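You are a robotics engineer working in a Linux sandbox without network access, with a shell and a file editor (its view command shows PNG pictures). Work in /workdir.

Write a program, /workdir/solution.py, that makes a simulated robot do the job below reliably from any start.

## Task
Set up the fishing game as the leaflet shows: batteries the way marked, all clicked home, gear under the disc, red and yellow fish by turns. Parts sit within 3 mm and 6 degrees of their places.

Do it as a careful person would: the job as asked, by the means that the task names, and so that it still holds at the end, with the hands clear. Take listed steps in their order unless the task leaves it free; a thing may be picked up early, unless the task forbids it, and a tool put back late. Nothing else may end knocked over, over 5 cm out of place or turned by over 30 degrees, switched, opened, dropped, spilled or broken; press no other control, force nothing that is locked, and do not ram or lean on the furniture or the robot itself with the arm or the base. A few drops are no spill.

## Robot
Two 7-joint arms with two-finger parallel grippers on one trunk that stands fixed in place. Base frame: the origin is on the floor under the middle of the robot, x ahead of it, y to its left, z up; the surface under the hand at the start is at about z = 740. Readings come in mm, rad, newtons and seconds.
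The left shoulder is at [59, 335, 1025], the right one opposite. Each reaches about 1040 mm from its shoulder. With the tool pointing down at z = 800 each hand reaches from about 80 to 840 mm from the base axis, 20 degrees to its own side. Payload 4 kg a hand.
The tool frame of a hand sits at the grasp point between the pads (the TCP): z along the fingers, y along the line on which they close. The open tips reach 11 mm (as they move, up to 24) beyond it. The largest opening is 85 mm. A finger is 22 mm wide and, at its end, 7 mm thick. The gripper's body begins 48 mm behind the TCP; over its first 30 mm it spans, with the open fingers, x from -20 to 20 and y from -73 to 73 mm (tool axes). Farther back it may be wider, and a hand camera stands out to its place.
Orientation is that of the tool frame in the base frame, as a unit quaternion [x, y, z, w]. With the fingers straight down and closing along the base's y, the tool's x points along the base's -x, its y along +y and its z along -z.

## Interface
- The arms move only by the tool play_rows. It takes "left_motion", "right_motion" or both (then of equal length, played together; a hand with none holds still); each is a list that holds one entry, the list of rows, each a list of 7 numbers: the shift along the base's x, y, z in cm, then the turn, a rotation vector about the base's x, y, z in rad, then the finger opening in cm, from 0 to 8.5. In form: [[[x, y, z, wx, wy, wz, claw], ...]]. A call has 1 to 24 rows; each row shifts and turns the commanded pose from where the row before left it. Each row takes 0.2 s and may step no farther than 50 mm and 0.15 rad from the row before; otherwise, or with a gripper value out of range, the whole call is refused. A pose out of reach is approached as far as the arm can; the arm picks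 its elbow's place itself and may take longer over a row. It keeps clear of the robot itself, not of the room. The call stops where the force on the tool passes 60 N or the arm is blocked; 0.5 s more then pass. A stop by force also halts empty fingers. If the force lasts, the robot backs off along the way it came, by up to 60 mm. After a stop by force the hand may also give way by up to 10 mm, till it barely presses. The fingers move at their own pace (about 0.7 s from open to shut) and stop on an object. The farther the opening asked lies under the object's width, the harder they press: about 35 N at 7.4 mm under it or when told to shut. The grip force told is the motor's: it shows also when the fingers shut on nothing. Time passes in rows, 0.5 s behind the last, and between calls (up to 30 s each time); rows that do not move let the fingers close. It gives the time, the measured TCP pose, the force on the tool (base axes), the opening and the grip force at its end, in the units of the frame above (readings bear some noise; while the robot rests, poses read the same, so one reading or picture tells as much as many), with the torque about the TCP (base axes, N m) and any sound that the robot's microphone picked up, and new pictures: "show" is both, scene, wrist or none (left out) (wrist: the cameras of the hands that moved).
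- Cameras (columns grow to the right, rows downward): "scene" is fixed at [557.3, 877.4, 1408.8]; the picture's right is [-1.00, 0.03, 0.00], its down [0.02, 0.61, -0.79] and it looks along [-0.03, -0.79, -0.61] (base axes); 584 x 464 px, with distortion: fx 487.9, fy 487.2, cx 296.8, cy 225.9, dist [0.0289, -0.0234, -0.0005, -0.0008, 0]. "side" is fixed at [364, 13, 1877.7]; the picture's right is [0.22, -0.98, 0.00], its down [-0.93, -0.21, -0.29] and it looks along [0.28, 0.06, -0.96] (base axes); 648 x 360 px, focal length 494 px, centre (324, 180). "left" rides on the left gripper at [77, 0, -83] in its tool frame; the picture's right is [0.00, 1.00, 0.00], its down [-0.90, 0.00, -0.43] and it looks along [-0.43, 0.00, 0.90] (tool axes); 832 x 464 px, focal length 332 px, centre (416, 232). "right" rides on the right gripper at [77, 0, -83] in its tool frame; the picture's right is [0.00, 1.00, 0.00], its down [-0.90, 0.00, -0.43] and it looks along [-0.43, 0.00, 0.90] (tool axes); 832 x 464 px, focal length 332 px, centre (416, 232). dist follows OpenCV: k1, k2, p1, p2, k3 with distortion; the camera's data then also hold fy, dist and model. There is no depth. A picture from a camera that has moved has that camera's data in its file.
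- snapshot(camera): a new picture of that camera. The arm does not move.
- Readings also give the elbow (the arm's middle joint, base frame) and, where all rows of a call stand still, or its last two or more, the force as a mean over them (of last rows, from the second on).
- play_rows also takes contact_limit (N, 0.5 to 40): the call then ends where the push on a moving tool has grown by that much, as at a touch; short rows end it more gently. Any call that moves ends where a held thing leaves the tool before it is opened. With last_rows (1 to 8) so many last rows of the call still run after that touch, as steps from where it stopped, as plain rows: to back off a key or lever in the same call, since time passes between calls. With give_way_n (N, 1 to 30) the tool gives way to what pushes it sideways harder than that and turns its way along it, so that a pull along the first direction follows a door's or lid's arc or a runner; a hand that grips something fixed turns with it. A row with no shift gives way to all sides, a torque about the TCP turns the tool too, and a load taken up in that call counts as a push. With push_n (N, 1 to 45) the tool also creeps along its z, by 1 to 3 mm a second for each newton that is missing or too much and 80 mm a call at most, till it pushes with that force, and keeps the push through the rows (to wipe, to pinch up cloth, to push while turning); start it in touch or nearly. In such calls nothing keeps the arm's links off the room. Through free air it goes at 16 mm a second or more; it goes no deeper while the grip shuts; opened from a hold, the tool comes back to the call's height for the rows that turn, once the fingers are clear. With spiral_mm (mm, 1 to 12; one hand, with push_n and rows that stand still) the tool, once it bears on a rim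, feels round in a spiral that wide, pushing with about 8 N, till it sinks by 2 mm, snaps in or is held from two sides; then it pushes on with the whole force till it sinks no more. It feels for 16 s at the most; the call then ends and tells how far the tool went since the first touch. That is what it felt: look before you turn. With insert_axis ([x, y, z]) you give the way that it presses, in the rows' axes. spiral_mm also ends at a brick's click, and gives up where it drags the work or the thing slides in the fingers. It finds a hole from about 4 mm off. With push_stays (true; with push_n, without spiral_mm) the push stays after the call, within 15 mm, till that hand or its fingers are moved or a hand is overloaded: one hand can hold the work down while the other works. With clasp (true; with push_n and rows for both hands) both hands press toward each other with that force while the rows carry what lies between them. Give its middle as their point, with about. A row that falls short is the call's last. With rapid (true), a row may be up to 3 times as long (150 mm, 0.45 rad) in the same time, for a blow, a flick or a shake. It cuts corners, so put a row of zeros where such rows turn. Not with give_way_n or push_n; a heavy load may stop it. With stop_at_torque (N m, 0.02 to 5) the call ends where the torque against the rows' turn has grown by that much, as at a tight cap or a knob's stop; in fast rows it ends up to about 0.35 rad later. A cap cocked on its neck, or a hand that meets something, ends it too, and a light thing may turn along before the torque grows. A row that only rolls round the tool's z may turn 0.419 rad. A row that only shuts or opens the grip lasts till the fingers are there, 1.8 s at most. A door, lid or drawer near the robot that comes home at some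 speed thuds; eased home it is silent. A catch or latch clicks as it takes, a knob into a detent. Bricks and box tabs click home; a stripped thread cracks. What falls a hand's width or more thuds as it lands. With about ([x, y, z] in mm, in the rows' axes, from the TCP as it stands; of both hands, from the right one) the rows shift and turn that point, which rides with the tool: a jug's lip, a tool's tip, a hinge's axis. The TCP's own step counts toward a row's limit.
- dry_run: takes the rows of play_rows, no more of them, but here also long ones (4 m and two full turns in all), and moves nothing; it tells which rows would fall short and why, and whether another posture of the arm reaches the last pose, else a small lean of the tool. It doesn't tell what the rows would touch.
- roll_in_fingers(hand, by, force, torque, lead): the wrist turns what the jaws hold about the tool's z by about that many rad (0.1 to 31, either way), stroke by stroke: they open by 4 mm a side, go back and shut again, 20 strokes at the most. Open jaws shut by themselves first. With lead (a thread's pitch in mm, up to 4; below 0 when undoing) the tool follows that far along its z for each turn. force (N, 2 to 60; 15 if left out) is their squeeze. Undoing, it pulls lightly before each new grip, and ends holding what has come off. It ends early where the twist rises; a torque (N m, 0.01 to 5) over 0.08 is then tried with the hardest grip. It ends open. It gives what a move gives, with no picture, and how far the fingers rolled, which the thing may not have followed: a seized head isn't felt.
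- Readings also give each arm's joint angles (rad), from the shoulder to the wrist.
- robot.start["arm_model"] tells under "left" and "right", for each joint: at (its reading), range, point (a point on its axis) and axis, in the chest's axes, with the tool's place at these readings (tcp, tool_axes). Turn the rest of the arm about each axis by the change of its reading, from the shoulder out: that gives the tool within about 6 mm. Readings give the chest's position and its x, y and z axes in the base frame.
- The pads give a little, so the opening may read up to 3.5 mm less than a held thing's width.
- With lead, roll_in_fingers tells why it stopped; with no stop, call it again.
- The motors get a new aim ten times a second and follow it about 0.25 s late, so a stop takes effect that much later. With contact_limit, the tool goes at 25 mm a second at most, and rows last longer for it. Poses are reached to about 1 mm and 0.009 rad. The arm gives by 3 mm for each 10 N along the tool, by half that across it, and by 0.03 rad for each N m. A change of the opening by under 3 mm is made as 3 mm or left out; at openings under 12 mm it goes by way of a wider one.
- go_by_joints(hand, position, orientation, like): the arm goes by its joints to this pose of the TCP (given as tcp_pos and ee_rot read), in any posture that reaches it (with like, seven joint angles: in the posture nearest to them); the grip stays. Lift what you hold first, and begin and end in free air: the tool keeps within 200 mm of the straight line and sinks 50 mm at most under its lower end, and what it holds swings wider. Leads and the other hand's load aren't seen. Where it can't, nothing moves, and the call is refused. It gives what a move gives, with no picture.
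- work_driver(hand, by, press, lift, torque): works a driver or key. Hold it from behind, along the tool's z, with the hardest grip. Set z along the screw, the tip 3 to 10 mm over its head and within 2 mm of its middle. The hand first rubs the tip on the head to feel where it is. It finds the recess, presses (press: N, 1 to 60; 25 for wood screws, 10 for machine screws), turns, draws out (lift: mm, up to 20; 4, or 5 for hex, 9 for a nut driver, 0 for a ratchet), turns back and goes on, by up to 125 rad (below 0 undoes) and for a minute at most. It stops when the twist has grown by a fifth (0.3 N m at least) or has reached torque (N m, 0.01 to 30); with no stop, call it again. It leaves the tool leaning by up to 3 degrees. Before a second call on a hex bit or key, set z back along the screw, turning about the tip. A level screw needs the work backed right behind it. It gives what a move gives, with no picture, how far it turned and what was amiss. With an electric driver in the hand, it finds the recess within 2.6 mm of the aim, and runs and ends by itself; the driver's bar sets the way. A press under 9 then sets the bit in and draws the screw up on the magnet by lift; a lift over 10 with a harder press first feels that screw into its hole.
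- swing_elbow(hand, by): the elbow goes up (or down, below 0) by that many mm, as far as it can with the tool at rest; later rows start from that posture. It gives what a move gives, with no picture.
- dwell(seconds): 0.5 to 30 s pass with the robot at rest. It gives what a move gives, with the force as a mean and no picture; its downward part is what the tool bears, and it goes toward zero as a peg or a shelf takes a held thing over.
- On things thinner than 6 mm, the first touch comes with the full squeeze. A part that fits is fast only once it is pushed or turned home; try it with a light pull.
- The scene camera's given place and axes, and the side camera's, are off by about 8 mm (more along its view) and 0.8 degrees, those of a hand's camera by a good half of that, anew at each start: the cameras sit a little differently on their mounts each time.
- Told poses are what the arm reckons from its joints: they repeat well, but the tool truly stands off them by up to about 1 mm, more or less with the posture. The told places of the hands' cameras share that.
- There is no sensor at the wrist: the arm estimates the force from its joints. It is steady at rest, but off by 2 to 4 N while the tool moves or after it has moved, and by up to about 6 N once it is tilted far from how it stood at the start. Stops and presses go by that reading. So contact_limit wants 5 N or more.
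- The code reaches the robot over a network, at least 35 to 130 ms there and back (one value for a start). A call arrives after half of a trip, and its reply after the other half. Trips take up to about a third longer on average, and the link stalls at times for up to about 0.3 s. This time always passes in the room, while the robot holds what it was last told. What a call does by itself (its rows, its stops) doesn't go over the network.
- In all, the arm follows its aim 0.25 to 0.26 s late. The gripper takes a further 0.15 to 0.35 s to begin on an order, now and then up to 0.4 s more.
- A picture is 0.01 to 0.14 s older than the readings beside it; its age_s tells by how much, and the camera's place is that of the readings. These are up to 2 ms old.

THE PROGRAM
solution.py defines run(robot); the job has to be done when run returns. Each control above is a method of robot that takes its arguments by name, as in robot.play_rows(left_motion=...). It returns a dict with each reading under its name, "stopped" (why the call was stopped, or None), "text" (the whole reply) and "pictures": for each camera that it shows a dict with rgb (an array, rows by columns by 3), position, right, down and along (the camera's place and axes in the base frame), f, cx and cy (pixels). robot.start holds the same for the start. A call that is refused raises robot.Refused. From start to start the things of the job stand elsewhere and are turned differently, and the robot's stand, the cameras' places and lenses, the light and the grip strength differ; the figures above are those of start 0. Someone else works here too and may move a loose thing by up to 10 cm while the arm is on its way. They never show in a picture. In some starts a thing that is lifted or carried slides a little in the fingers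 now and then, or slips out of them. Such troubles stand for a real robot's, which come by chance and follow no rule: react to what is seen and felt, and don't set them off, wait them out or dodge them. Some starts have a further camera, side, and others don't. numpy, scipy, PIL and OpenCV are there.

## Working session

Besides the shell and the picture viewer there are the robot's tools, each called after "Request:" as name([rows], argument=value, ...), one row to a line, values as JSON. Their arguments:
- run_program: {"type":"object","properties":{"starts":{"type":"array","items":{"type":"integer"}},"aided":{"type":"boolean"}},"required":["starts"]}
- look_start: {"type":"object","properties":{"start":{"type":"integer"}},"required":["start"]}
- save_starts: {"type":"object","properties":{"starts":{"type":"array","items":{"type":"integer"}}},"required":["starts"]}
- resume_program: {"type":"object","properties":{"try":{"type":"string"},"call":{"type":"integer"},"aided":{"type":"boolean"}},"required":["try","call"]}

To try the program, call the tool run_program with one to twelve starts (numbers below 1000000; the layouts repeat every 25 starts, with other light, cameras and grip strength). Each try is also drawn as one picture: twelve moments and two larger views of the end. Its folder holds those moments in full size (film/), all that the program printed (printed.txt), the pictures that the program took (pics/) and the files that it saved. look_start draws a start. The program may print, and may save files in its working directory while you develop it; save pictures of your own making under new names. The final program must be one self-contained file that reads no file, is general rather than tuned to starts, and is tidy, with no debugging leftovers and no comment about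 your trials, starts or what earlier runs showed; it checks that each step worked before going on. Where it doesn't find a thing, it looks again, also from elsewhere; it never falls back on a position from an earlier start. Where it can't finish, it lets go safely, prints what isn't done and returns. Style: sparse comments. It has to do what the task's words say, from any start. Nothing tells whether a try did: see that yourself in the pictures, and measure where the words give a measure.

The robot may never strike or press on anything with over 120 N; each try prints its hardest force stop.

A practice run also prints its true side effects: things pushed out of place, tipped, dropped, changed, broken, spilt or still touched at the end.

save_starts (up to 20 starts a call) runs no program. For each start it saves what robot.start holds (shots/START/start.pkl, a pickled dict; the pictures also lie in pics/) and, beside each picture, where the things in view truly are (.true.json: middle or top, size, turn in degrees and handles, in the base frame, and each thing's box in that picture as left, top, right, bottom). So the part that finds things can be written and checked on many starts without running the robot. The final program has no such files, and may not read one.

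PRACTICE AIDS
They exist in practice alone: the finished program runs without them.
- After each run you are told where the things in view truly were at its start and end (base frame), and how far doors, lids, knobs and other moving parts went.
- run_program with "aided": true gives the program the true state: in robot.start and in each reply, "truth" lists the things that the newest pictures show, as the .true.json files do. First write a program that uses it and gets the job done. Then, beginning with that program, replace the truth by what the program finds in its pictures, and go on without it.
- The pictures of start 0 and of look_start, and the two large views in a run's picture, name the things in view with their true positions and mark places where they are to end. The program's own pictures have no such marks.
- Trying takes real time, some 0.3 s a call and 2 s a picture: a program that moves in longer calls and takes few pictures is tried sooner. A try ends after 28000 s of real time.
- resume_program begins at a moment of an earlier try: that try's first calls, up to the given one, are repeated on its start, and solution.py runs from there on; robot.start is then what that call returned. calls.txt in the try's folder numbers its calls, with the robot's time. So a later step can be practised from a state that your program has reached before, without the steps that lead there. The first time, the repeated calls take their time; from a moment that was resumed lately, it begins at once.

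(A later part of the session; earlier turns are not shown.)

```bash
cd /workdir && ls && wc -l src/* && cat build.sh
```

```text
__pycache__
build.sh
dev
mont.py
pics
runs
shots
solution.py
src
start0
tmp
tools_layout.py
tools_montage.py
  122 src/10_geometry.py
  143 src/20_parts.py
  227 src/30_vision.py
  445 src/35_scene.py
  137 src/40_arm.py
  205 src/50_plan.py
  471 src/60_job.py
 1750 total
#!/bin/bash
cd /workdir; cat src/*.py > solution.py
if [ "$1" != final ]; then cat dev/debug.py >> solution.py; echo "DROPS = dict(${1:-})" >> solution.py; fi
python3 -m py_compile solution.py && wc -l solution.py
```

```bash
cd /workdir && cat src/10_geometry.py src/20_parts.py src/40_arm.py
```

```text
"""Sets up the fishing game. Lengths are in mm and angles in degrees; poses are 4 x 4 matrices."""
from contextlib import suppress
from copy import copy
from dataclasses import dataclass, field
from functools import lru_cache
from itertools import chain, product

import cv2
import numpy as np
from scipy.spatial import ConvexHull
from scipy.spatial.transform import Rotation

TABLE = 740.0
X, Y, Z = np.eye(3)


# ---------------------------------------------------------------- geometry

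def frame(position=(0, 0, 0), axes=np.eye(3)):
    pose = np.eye(4)
    pose[:3, :3], pose[:3, 3] = axes, position
    return pose


def turn(vector):
    return Rotation.from_rotvec(np.radians(vector)).as_matrix()


def turn_of(axes):
    return np.degrees(Rotation.from_matrix(axes).as_rotvec())


def flat(x, y, z, yaw=0.0):
    return frame((x, y, z), turn(Z * yaw))


def inverse(pose):
    return frame(-pose[:3, 3] @ pose[:3, :3], pose[:3, :3].T)


def apply(pose, points):
    return np.asarray(points, float) @ pose[:3, :3].T + pose[:3, 3]


def shifted(pose, by):
    return frame(pose[:3, 3] + by, pose[:3, :3])


def turned_about(pose, vector, point):
    axes = turn(vector)
    return frame(point - axes @ point, axes) @ pose


def norm(vector):
    return np.linalg.norm(vector, axis=-1)


def unit(vector):
    return vector / (norm(vector) + 1e-12)


def wrap(angle, period=360):
    return (angle + period / 2) % period - period / 2


def heading(vector):
    return np.degrees(np.arctan2(vector[1], vector[0]))


def angle_between(a, b):
    return np.degrees(np.arccos(np.clip(unit(a) @ unit(b), -1, 1)))


def angle_about(a, b, axis):
    return np.degrees(np.arctan2(np.cross(a, b) @ axis, a @ b))


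def swing(a, b):
    """The shortest turn vector that takes direction a to direction b."""
    return unit(np.cross(a, b)) * angle_between(a, b)


def polar(radius, angle):
    return radius * np.array([np.cos(np.radians(angle)), np.sin(np.radians(angle))])


def pointing_down(position, yaw):
    """A tool pose whose camera looks toward the heading yaw."""
    return frame(position, turn(Z * yaw) @ np.diag([-1.0, 1, -1]))


def nudged(pose, change, point):
    """The pose turned about a point and shifted; change holds the shift, then the turn."""
    return shifted(turned_about(pose, change[3:], point), change[:3])


def first(pair):
    return pair[0]


def spaced(start, end, step):
    return np.linspace(start, end, int(np.ceil(np.max(np.abs(np.subtract(end, start))) / step)) + 1)


def circle(radius, z, at=(0, 0), step=2):
    angles = np.linspace(0, 360, int(2 * np.pi * radius / step) + 8, endpoint=False)
    return np.c_[at + polar(radius, angles).T, np.full(len(angles), z)]


def lathe(profile, at=(0, 0), step=2):
    """Points on the surface that a profile of (radius, z) pairs sweeps about the z axis."""
    return np.vstack([circle(*ring, at, step) for a, b in zip(profile, profile[1:])
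                      for ring in spaced(a, b, step)])


def box(x0, x1, y0, y1, z0, z1, step=2):
    """Points on the faces of a box."""
    grid = np.stack(np.meshgrid(spaced(x0, x1, step), spaced(y0, y1, step), spaced(z0, z1, step)), -1)
    grid = grid.reshape(-1, 3)
    return grid[((grid == [x0, y0, z0]) | (grid == [x1, y1, z1])).any(1)]


# ---------------------------------------------------------------- shapes

WOOD, PALE, BLACK, RED, PINK, YELLOW, GREEN, TEAL, BLUE, HOLE, ANY = (1 << bit for bit in range(11))
UPRIGHT, ON_SIDE, ON_EDGE, UPSIDE_DOWN = (turn(v) for v in (0 * X, 90 * Y, -90 * X, 180 * X))


def paleness(rgb):
    return rgb.min(-1) / (rgb.max(-1) + 1e-3)


def greyness(rgb):
    return np.clip(paleness(rgb), 0.66, 0.8) * 5


def darkness(rgb):
    return -np.log(rgb.mean(-1) + 0.03)


@dataclass(eq=False)
class Kind:
    """Convex pieces with their tones, in the order in which they cover each other from above.

    Patches are pieces that show without a sharp outline. Marks are points at which a cue is
    high; they tell the turn about z where the outline does not. Grips are (point, closing
    directions or None for any across z, width, how far the tips reach past the point, cost).
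    """
    name: str
    count: int
    tone: int
    pieces: list
    rests: tuple = (UPRIGHT,)
    round: bool = True
    period: float = 360
    patches: tuple = ()
    marks: np.ndarray = None
    cue: object = darkness
    grips: tuple = ()

    def __post_init__(self):
        self.skin = np.vstack([points for points, _ in [*self.pieces, *self.patches]])
        self.pieces, self.patches = ([(corners(points), tone) for points, tone in group]
                                     for group in (self.pieces, self.patches))
        self.hull = corners(self.skin)
        self.middle = (self.hull.min(0) + self.hull.max(0)) / 2 * (Z if self.round else 1)
        self.radius = norm(self.hull - self.middle).max()
        self.spins = wrap(np.arange(0, self.period, 1.5 if self.round else 180), self.period)

    def resting(self, axes, place, floor):
        """The pose with these axes whose middle is over the place and whose foot is on the floor."""
        x, y = place[:2] - (axes @ self.middle)[:2]
        return frame((x, y, floor - (self.hull @ axes[2]).min()), axes)


def corners(points):
    return points[ConvexHull(points if np.ptp(points[:, 2]) else points[:, :2]).vertices]


def fish(colour, tone, sheen):
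    body = lathe([(0, 0), (10.5, 0), (11.1, 4), (11.7, 10), (12, 18), (12, 26), (10.7, 33), (8.5, 38), (7, 40), (0, 40)])
    eyes = [(*polar(11.6, angle + aside), 30.5) for angle in (-125, -55) for aside in range(-15, 16, 5)]
    return Kind(f"{colour} fish", 3, tone, [(body, tone | sheen), (circle(6.6, 39.9), HOLE)], (UPRIGHT, turn(88 * Y)),
                marks=np.array(eyes), cue=paleness,
                grips=[((0, 0, 24), None, 24, 6, 0), ((0, 0, 20), [Z, -Z], 40, 5, 4)])


SOCKETS = [(146, 64), (146, -64)]
TUBES = [(-28, 51), (28, 51)]
POCKETS = [polar(54, angle) for angle in range(0, 360, 60)]
REEL = lathe([(0, 2.5), (9, 2.5), (9, 10.5), (0, 10.5)]) @ turn(90 * X).T + 75 * Z
BASE = Kind("base", 1, BLUE, [
    (np.vstack([box(80.3, 171.7, -79.7, 79.7, 14, 19), box(81.2, 170.8, -78.8, 78.8, 20, 20)]), BLUE),
    (lathe([(81.9, 14), (81.9, 46), (80.3, 48), (77, 48)]), BLUE),
    (box(97, 167, -35, 35, 20, 20), ANY),
    *[(box(x, x + 4.3, -31.5, 31.5, 20, 44), ANY) for x in (102, 157.7)],
    *[(box(102, 162, y - 1.5, y + 1.5, 20, 36), ANY) for y in (-30, 0, 30)],
    *[(lathe([(10.9, 20), (10.9, 50), (7, 50)], at), BLUE) for at in SOCKETS],
    (lathe([(11, 20), (11, 32), (5, 32)]), ANY), (circle(11, 32), PALE),
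    (lathe([(5, 32), (5, 70), (3.2, 73), (0, 73)]), ANY), (box(55, 61, -3, 3, 20, 31), ANY)],
    round=False, patches=[(box(-98, 182, -95, 95, 0, 14, 3), WOOD), (lathe([(0, 20), (77, 20)]), BLUE),
                          (box(106, 158, -28, 28, 20, 20), PALE)])
HOLDER = Kind("holder", 1, WOOD, [
    (box(-45, 45, -70, 70, 0, 10), WOOD), *[(lathe([(10, 10), (10, 40), (8, 40)], at), ANY) for at in TUBES]],
    round=False, marks=np.vstack([circle(radius, 40, at) for at in TUBES for radius in (2, 6)]))
LEAFLET = Kind("leaflet", 1, PALE, [(box(0, 300, -212, 212, 0, 2) @ turn(-55 * Y).T, ANY)], round=False)
BATTERY = Kind("battery", 2, RED, [
    (lathe([(0, -24), (12.8, -24), (12.8, 9)]), BLACK), (lathe([(12.8, 9), (12.8, 24), (0, 24)]), RED | PINK)],
    (ON_SIDE, UPRIGHT), grips=[((0, 0, 0), None, 25.6, 4, 0), ((0, 0, 1), [Z, -Z], 50, 6, 3)])
COVER = Kind("cover", 1, YELLOW, [
    (box(-32.8, 32.8, -35, 35, 0, 23), YELLOW | WOOD), (box(-32.8, 32.8, -35, 35, 21, 23), YELLOW),
    (box(-15.5, 15.5, -7, 7, 23, 36), YELLOW)],
    (UPRIGHT, ON_SIDE, ON_EDGE, UPSIDE_DOWN), round=False, period=180,
    grips=[((0, 0, 30), [Y, -Y], 14, 4.5, 0), ((0, 0, 14), [X, -X], 65.6, 8, 2), ((0, 0, 14), [Y, -Y], 70, 8, 2)])
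GEAR = Kind("gear", 1, PALE, [
    (lathe([(0, 0), (13.5, 0), (13.5, 11), (0, 11)]), ANY), (circle(12.9, 11), PALE),
    (box(-3.25, 3.25, -3.25, 3.25, 11, 11), HOLE)],
    period=90, marks=box(-2.8, 2.8, -2.8, 2.8, 11, 11, 1), grips=[((0, 0, 7), None, 26.7, 4, 0)])
DISC = Kind("disc", 1, TEAL, [
    (lathe([(0, 8.5), (75, 8.5), (75, 27), (17, 27)]), TEAL), *[(circle(13, 27, at), HOLE) for at in POCKETS],
    (lathe([(17, 27), (17, 41), (0, 41)]), TEAL), (circle(5.3, 41), HOLE)],
    period=60, marks=np.vstack([circle(11, 27, at, 8) for at in POCKETS]), grips=[((0, 0, 35), None, 34, 5.5, 0)],
    patches=[(lathe([(75, 0), (75, 8.5)]), GREEN)])
CAP = Kind("hub cap", 1, PINK, [
    (lathe([(0, 0), (14.8, 0), (14.8, 12.5), (7, 15)]), PINK), (lathe([(6.4, 15), (6.4, 17.5), (0, 18)]), YELLOW)],
    (UPRIGHT, ON_SIDE, UPSIDE_DOWN), grips=[((0, 0, 7), None, 29.7, 4, 0)])
ROD = Kind("rod", 2, GREEN, [
    (lathe([(0, 0), (5.9, 0), (5.9, 62), (3.35, 66)]), GREEN), (lathe([(3.35, 66), (2.3, 140), (0, 140)]), GREEN),
    (REEL, ANY), (lathe([(3.5, 98), (3.5, 109)], (5, 0)), ANY)],
    (UPRIGHT, ON_EDGE), marks=REEL[::5], cue=greyness,
    grips=[((0, 0, 128), None, 5.4, 14, 0), ((0, 0, 46), None, 11.8, 4, 1.5),
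           ((0, 0, 12), None, 11.8, 4, 4), ((0, 0, 128), None, 5, 3.5, 4)])
RED_FISH, YELLOW_FISH = fish("red", RED, PINK), fish("yellow", YELLOW, GREEN)
FLOORS = [BASE, DISC, HOLDER, COVER]
KINDS = [DISC, HOLDER, COVER, BATTERY, CAP, RED_FISH, YELLOW_FISH, ROD, GEAR]


def tip_reach(width):
    return np.sqrt(57.15 ** 2 - (width / 2 - 5.3) ** 2) - 32.7


def both_sides(pieces):
    return [points * (1, side, 1) for points in pieces for side in (1, -1)]


def pads(width):
    y, z = width / 2, tip_reach(width)
    return both_sides([np.vstack([box(-11, 11, y, y + 6.1, z - 37.5, z - 3.5, 4),
                                  box(-8.2, 8.2, y, y + 6.1, z, z, 3)])])


@lru_cache(200)
def fingers(width):
    y, z = width / 2, tip_reach(width)
    link = np.vstack([box(-14, 14, y + 14, y + 24, z - 50, z - 48, 7), box(-14, 14, 30, 73, -75, -75, 10)])
    return pads(width) + both_sides([box(-8, 8, y + 5, y + 13, z - 42, z - 7, 4),
                                     box(-12, 12, y, y + 15, z - 70, z - 37, 6), link])


PALM = box(-22, 22, -40, 40, -100, -50, 10)
WRIST = np.vstack([box(-20, 20, -70, 70, -100, -48, 10), box(65, 100, -20, 20, -115, -77, 10),
                   box(-62, -37, -18, 18, -122, -78, 10), box(35, 80, -46, 46, -185, -120, 10),
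                   lathe([(38, -85), (38, -135), (46, -140), (46, -355)], step=14)])


# ---------------------------------------------------------------- arms

UPPER_ARM, FOREARM, HAND = 420.8, 314.3, 309.5


class Trouble(Exception):
    """A step did not go as planned."""


class Missing(Exception):
    """The job cannot go on."""


class Arm:
    def __init__(self, robot, name):
        self.robot, self.name = robot, name
        self.side = 1 if name == "left" else -1
        start = robot.start
        self.shoulder = np.add(start["chest position"], [59, 335 * self.side, 0])
        self.clicked = False
        self.read(start)
        self.aim = self.pose
        self.opening = min(self.width, 85)
        self.camera = Camera()
        self.home = pointing_down((350, 500 * self.side, 1000), 90 * self.side)

    def read(self, reply):
        def value(key):
            return np.array(reply[f"{self.name}_{key}"], float)
        self.pose = frame(value("tcp_pos"), Rotation.from_quat(value("ee_rot")).as_matrix())
        self.force, self.width = value("contact_force"), float(value("width"))
        self.joints, self.elbow = np.degrees(value("joint angles")), value("elbow")
        self.clicked |= any(line.startswith("heard") and ("snap" in line or "click" in line)
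                            for line in reply.get("text", "").split("\n"))
        self.reply = reply

    def order(self, control, **arguments):
        try:
            self.read(getattr(self.robot, control)(**arguments))
        except self.robot.Refused as refusal:
            self.aim = self.pose
            raise Trouble(f"the {self.name} arm refused a move") from refusal

    def picture(self):
        return self.camera, self.reply["pictures"][self.name]["rgb"], self.pose, self.width

    def posture(self, pose):
        """Stretch, the three wrist angles and the elbow's place, with the elbow at its highest."""
        line = pose[:3, 3] - HAND * pose[:3, 2] - self.shoulder
        stretch = norm(line)
        along = min((UPPER_ARM ** 2 - FOREARM ** 2 + stretch ** 2) / (2 * stretch), UPPER_ARM)
        hinge = unit(np.cross(Z, line))
        elbow = along * unit(line) + np.sqrt(UPPER_ARM ** 2 - along ** 2) * np.cross(unit(line), hinge)
        forearm = unit(line - elbow)
        bend = unit(np.cross(forearm, pose[:3, 2]))
        return (stretch, angle_about(hinge, bend, forearm), angle_between(forearm, pose[:3, 2]),
                angle_about(bend, -pose[:3, 1], pose[:3, 2]), self.shoulder + elbow)

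    def strain(self, pose):
        """0 for an easy pose, more near the joints' ends, infinite beyond them."""
        stretch, twist, bend, roll, _ = self.posture(pose)
        near = np.array([(stretch - 685) / 40, (300 - stretch) / 45, (abs(twist) - 45) / 35,
                         (bend - 95) / 17, (32 - bend) / 20, (abs(roll) - 140) / 25])
        return np.inf if near.max() > 1 else float((np.maximum(near, 0) ** 2).sum())

    def eased(self, pose):
        """The pose, leaning just enough for the wrist to be within reach."""
        axis = unit(np.cross(pose[:3, 3] - self.shoulder, Z))
        for _ in range(40):
            stretch, _, bend, _, _ = self.posture(pose)
            if stretch < 726 and bend < 113:
                break
            pose = turned_about(pose, axis, pose[:3, 3])
        return pose

    def split(self, pose):
        """The tool's lean, the wrist's bearing from the shoulder and the tool's yaw against it."""
        lean = swing(-Z, pose[:3, 2])
        bearing = heading(pose[:3, 3] - HAND * pose[:3, 2] - self.shoulder)
        return lean, bearing, wrap(heading(turn(-lean) @ pose[:3, 0]) - bearing)

    def path(self, goals, step=40):
        """Poses, one a row, through the goals; the wrist turns the way that its last joint allows."""
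        poses, start = [], self.aim
        lean, bearing, yaw = self.split(start)
        joint = -self.side * (self.joints[6] + self.joints[4] * np.cos(np.radians(self.joints[5])))
        yaw = bearing + joint + wrap(yaw - joint)
        for goal in goals:
            new_lean, bearing, new_yaw = self.split(goal)
            if norm(turn_of(goal[:3, :3] @ start[:3, :3].T)) < 10 and norm(goal[:2, 3] - start[:2, 3]) < 30:
                new_yaw = yaw + wrap(bearing + new_yaw - yaw)
            else:
                roll = -self.posture(goal)[3]
                new_yaw = bearing + roll + wrap(new_yaw - roll)
            shift = goal[:3, 3] - start[:3, 3]
            rows = int(max(norm(shift) / step, np.hypot(new_yaw - yaw, norm(new_lean - lean)) / 7.5)) + 1
            for part in np.arange(1, rows + 1) / rows:
                upright = pointing_down(start[:3, 3] + part * shift, yaw + part * (new_yaw - yaw) + 180)
                poses.append(turned_about(upright, lean + part * (new_lean - lean), upright[:3, 3]))
            start, lean, yaw = goal, new_lean, new_yaw
        return poses

    def play(self, poses, show="none", **options):
        """Plays the poses as rows and tells whether they all ran."""
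        for done in range(0, len(poses), 24):
            rows = []
            for pose in poses[done:done + 24]:
                spin = np.radians(turn_of(pose[:3, :3] @ self.aim[:3, :3].T))
                row = [*(pose[:3, 3] - self.aim[:3, 3]) / 10, *spin, self.opening / 10]
                rows.append([round(float(value), 5) for value in row])
                self.aim = pose
            options[f"{self.name}_motion"] = [rows]
            self.order("play_rows", show=show if done + 24 >= len(poses) else "none", **options)
            if self.reply["stopped"] or "out of reach" in self.reply["text"]:
                self.aim = self.pose
                return False
        return True

    def move(self, *goals, step=40, rest=0, **options):
        poses = self.path(goals, step)
        done = self.play(poses + poses[-1:] * rest, **options)
        if done and norm(self.force) < 6:
            lag = self.pose[:3, 3] - self.aim[:3, 3]
            spin = turn_of(self.pose[:3, :3] @ self.aim[:3, :3].T)
            share = 1 if norm(lag) > 2 or norm(spin) > 1.2 else 0.3
            self.aim = frame(self.aim[:3, 3] + share * lag, turn(share * spin) @ self.aim[:3, :3])
        return done

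    def set_fingers(self, opening, **options):
        self.opening = float(np.clip(opening, 0, 85))
        return self.play([self.aim] * 3, **options)

    def raise_elbow(self):
        if norm(self.elbow - self.posture(self.pose)[4]) > 110:
            self.order("swing_elbow", hand=self.name, by=200)
```

```bash
cd /workdir && cat src/50_plan.py
```

```text
# ---------------------------------------------------------------- planning

HOVER = 55
PITCHES = (0, 10, -10, 20, -20, 30, -30, 40, 50, 60)


@dataclass(eq=False)
class Seat:
    """Where a part goes. It enters from depth above; free is the cost of any other turn about its z."""
    kind: Kind
    carrier: Thing
    place: np.ndarray
    depth: float = 0
    free: float = 0
    clicks: bool = False
    release: float = 0
    proud: float = 0
    part: Thing = None
    home: bool = False

    @property
    def pose(self):
        return self.carrier.pose @ self.place if self.carrier else self.place

    @property
    def play(self):
        """By how much a part may stop short and yet not stand on a rim."""
        return 8 if not self.carrier else 6 if self.kind in (RED_FISH, YELLOW_FISH, ROD) else 3.5

    def goals(self, hold):
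        """Cost and pose of each way to let go of a part that has the pose hold in the hand."""
        spins = [(0, spin) for spin in range(0, 360, self.kind.period)]
        level = 90 - heading(hold[1])
        if abs(self.place[2, 2]) < 0.5:
            spins = [(0, level), (0, level + 180)] if self.kind.round else spins
        elif self.free < np.inf:
            spins += [(self.free, level + spin) for spin in range(0, 360, 20)]
        pose = shifted(self.pose, self.release * Z)
        return [(cost, pose @ flat(0, 0, 0, spin)) for cost, spin in spins]


@dataclass
class Plan:
    cost: float = np.inf
    arm: Arm = None
    thing: Thing = None
    hold: np.ndarray = None
    width: float = 0
    seat: Seat = None
    goal: np.ndarray = None


def cheapest(plans):
    return min(plans, key=lambda plan: plan.cost, default=Plan())


def gape(width):
    return min(round(width + 13), 85)


def grasps(thing):
    """Cost, the thing's pose in the hand and the width of each way to take hold of it."""
    up = thing.pose[2, :3]
    for point, directions, width, depth, cost in thing.kind.grips:
        start = heading(up) if abs(up[2]) < 0.97 else 0
        for across in directions or [np.r_[polar(1, start + angle), 0] for angle in range(0, 360, 15)]:
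            roll, rise = abs(across @ up), unit(up - across * (across @ up))
            for pitch in PITCHES if roll < 0.55 else ():
                along = turn(across * pitch) @ -rise
                axes = np.column_stack([np.cross(across, along), across, along])
                tool = frame(point - axes @ (np.clip(-pitch / 6, -4, 4), 0, tip_reach(width) - depth), axes)
                lowest = ((apply(tool, fingers(width)[0]) - point) @ rise).min()
                yield (cost + 5 * roll + abs(pitch) / 40 + (pitch / 40) ** 2,
                       inverse(shifted(tool, -rise * (lowest + depth))), width)


def top_of(kind, pose):
    skin = apply(pose, kind.skin)
    middle = skin[:, :2].mean(0)
    return np.r_[middle, skin[norm(skin[:, :2] - middle) < 8, 2].max()]


def fits_hand(kind, hold, width):
    x, y, z = apply(hold, kind.skin[::3]).T
    squeezed = (abs(x) < 11.5) & (z < tip_reach(width) - 3) & (abs(y) > width / 2 + 1.5)
    return not (squeezed | (abs(x) < 26) & (z < -44) | (z < -72)).any()


class Planner:
    def __init__(self, scene, arms):
        self.scene, self.arms = scene, arms
        self.failed = []

    def cost(self, arm, tool, opening, relief, load=np.zeros((0, 3))):
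        """What it costs the arm to come down to a pose and to leave it upward."""
        cost = arm.strain(tool)
        if cost == np.inf or any(norm(other.home[:2, 3] - tool[:2, 3]) < 270 for other in self.arms if other is not arm):
            return np.inf
        tips, wrist = apply(tool, np.vstack(fingers(opening))), apply(tool, WRIST)
        if relief.overlap(tips, 2) > 0 or relief.overlap(wrist, 8) > -4 or wrist[:, 1].min() < min(-660, tool[1, 3] - 80):
            return np.inf
        cost += sum(price for points, margin, price in
                    ((tips, 5, 1), (tips, 10, 0.2), (wrist, 14, 1.5), (wrist, 20, 0.5), (wrist, 30, 0.2))
                    if relief.overlap(points, margin) > 0)
        cost += sum(3 for other, pose in self.failed if other is arm and norm(pose[:2, 3] - tool[:2, 3]) < 15
                    and norm(turn_of(pose[:3, :3] @ tool[:3, :3].T)) < 25)
        rise = max(relief.overlap(np.vstack([tips, wrist, apply(tool, load)]), 20) + 10, HOVER)
        return cost + 0.5 * arm.strain(shifted(tool, rise * Z))

    def placing(self, arm, thing, hold, width, seat, relief, limit=np.inf):
        best = Plan(limit)
        load = apply(hold, thing.kind.hull)
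        for cost, goal in seat.goals(hold):
            tool = goal @ inverse(hold)
            cost += norm(turn_of(tool[:3, :3] @ hold[:3, :3] @ thing.pose[:3, :3].T)) / 900
            if seat.kind is DISC and seat.carrier:
                cost += max(-tool[:3, 0] @ seat.carrier.pose[:3, 0], 0) * 2
            if cost < best.cost and tool[2, 2] < -0.35:
                cost += self.cost(arm, tool, round(width + 4), relief, load)
                best = cheapest([best, Plan(cost, arm, thing, hold, width, seat, goal)])
        return best if best.arm else Plan()

    def transfer(self, thing, seats, relief):
        """The cheapest way to take the thing to one of the seats, which come with a cost."""
        picks = []
        for cost, hold, width in grasps(thing):
            tool = thing.pose @ inverse(hold)
            for arm in self.arms:
                way = norm(tool[:2, 3] - arm.pose[:2, 3]) + 2 * norm(turn_of(tool[:3, :3] @ arm.pose[:3, :3].T))
                picks.append((cost + min(way / 100, 0.4) + way / 5000, arm, hold, width, tool))
        best = Plan()
        for cost, arm, hold, width, tool in sorted(picks, key=first):
            if cost < best.cost:
                cost += self.cost(arm, tool, gape(width), relief, apply(hold, thing.kind.hull))
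            if cost < best.cost and fits_hand(thing.kind, hold, width):
                for extra, seat in seats:
                    plan = self.placing(arm, thing, hold, width, seat, relief, best.cost - cost - extra)
                    plan.cost += cost + extra
                    best = cheapest([best, plan])
        return best

    def touching(self, top, yaw, relief, way=0 * X, pitches=PITCHES):
        """Cost, arm and pose for shut fingers, best lengthwise along yaw, that touch a point and go some way."""
        best = (np.inf, None, None)
        for arm, aside, pitch in product(self.arms, range(0, 360, 15), pitches):
            tool = pointing_down(top, yaw + aside) @ frame(axes=turn(Y * pitch))
            tool = tool @ frame((8.2 * np.sign(pitch), 0, -tip_reach(0)))
            cost = abs(pitch) / 20 + abs(wrap(aside, 180)) / 90 + 0.5 * (norm(arm.pose[:3, 3] - top) > 200)
            cost += norm(turn_of(tool[:3, :3] @ arm.pose[:3, :3].T)) / 100
            for shift in spaced(0 * X, way, 30):
                if cost < best[0]:
                    cost += self.cost(arm, shifted(tool, shift + Z), 0, relief)
            best = min(best, (cost, arm, tool), key=first)
        return best

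    def dragging(self, thing):
        """Arm, pose and way for shut fingers that draw a part, from above, to where a hand can take it."""
        kind, axis, relief = thing.kind, thing.pose[:3, 2], self.scene.relief(thing)
        skin, ways = apply(thing.pose, kind.skin), []
        for angle in heading(axis if abs(axis[2]) < 0.5 else thing.pose[:, 0]) + np.arange(0, 360, 30):
            for length in range(12, 157, 12):
                way = np.r_[polar(length, angle), 0]
                roll = (way - axis * (axis @ way)) * (kind.round and abs(axis[2]) < 0.5)
                if norm(roll) > 25 or relief.overlap(skin + way, 0) > 3 or not on_table(thing.middle + 1.5 * way):
                    break
                if length in (24, 60, 108, 156):
                    there = shifted(thing.pose, way)
                    cost = self.transfer(Thing(kind, there), [(0, Seat(kind, None, there))], relief).cost
                    crowding = np.mean([(relief.heights(skin + way, room) > skin[:, 2] + 3).mean() for room in (14, 30)])
                    ways.append((min(cost, 20) + 3 * crowding + length / 100, way, roll))
        for _, way, roll in sorted(ways, key=first):
            top = top_of(kind, thing.pose) - roll / 4
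            _, arm, tool = self.touching(top, heading(way), relief, way, [0] if norm(roll) > 5 else PITCHES)
            if arm:
                return arm, tool, way
        raise Trouble(f"no hand can get at the {kind.name}")

    def spots(self, thing, rest, relief):
        """A few seats on the bare table, within easy reach and well away from other things."""
        places = box(380, 720, -400, 400, TABLE, TABLE, 15)
        room = int(thing.kind.radius) + 12
        costs = (np.where(relief.heights(places, room) > TABLE, np.inf, 0)
                 + (relief.heights(places, room + 24) > TABLE) + 2 * (relief.heights(places, 120) > TABLE + 90)
                 + norm(places - (520, 0, TABLE)) / 300 + norm(places - thing.middle) / 1000)
        seats = []
        while len(seats) < (4 if thing.kind.round and abs(rest[2, 2]) > 0.9 else 24) and costs.min() < np.inf:
            place = places[costs.argmin()]
            for yaw in range(0, 360, 360 if thing.kind.round and abs(rest[2, 2]) > 0.9 else 45):
                seats.append((costs.min(), Seat(thing.kind, None, thing.kind.resting(turn(Z * yaw) @ rest, place, TABLE))))
            costs[norm(places - place) < 130] = np.inf
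        return seats

    def choose(self, things, seat):
        """A plan that takes one of the things to the seat, or first to a better spot on the table."""
        reliefs = {thing: self.scene.relief(thing) for thing in things}
        best = cheapest(self.transfer(thing, [(0, seat)], reliefs[thing]) for thing in things)
        for thing, relief in reliefs.items():
            for rank, rest in enumerate(thing.kind.rests):
                if best.cost > 6 + 8 * rank:
                    spots = [(cost + 3 + min(self.transfer(Thing(thing.kind, spot.pose), [(0, seat)], relief).cost,
                                             20 + 10 * rank), spot) for cost, spot in self.spots(thing, rest, relief)]
                    best = cheapest([best, self.transfer(thing, sorted(spots, key=first), relief)])
        return best
```

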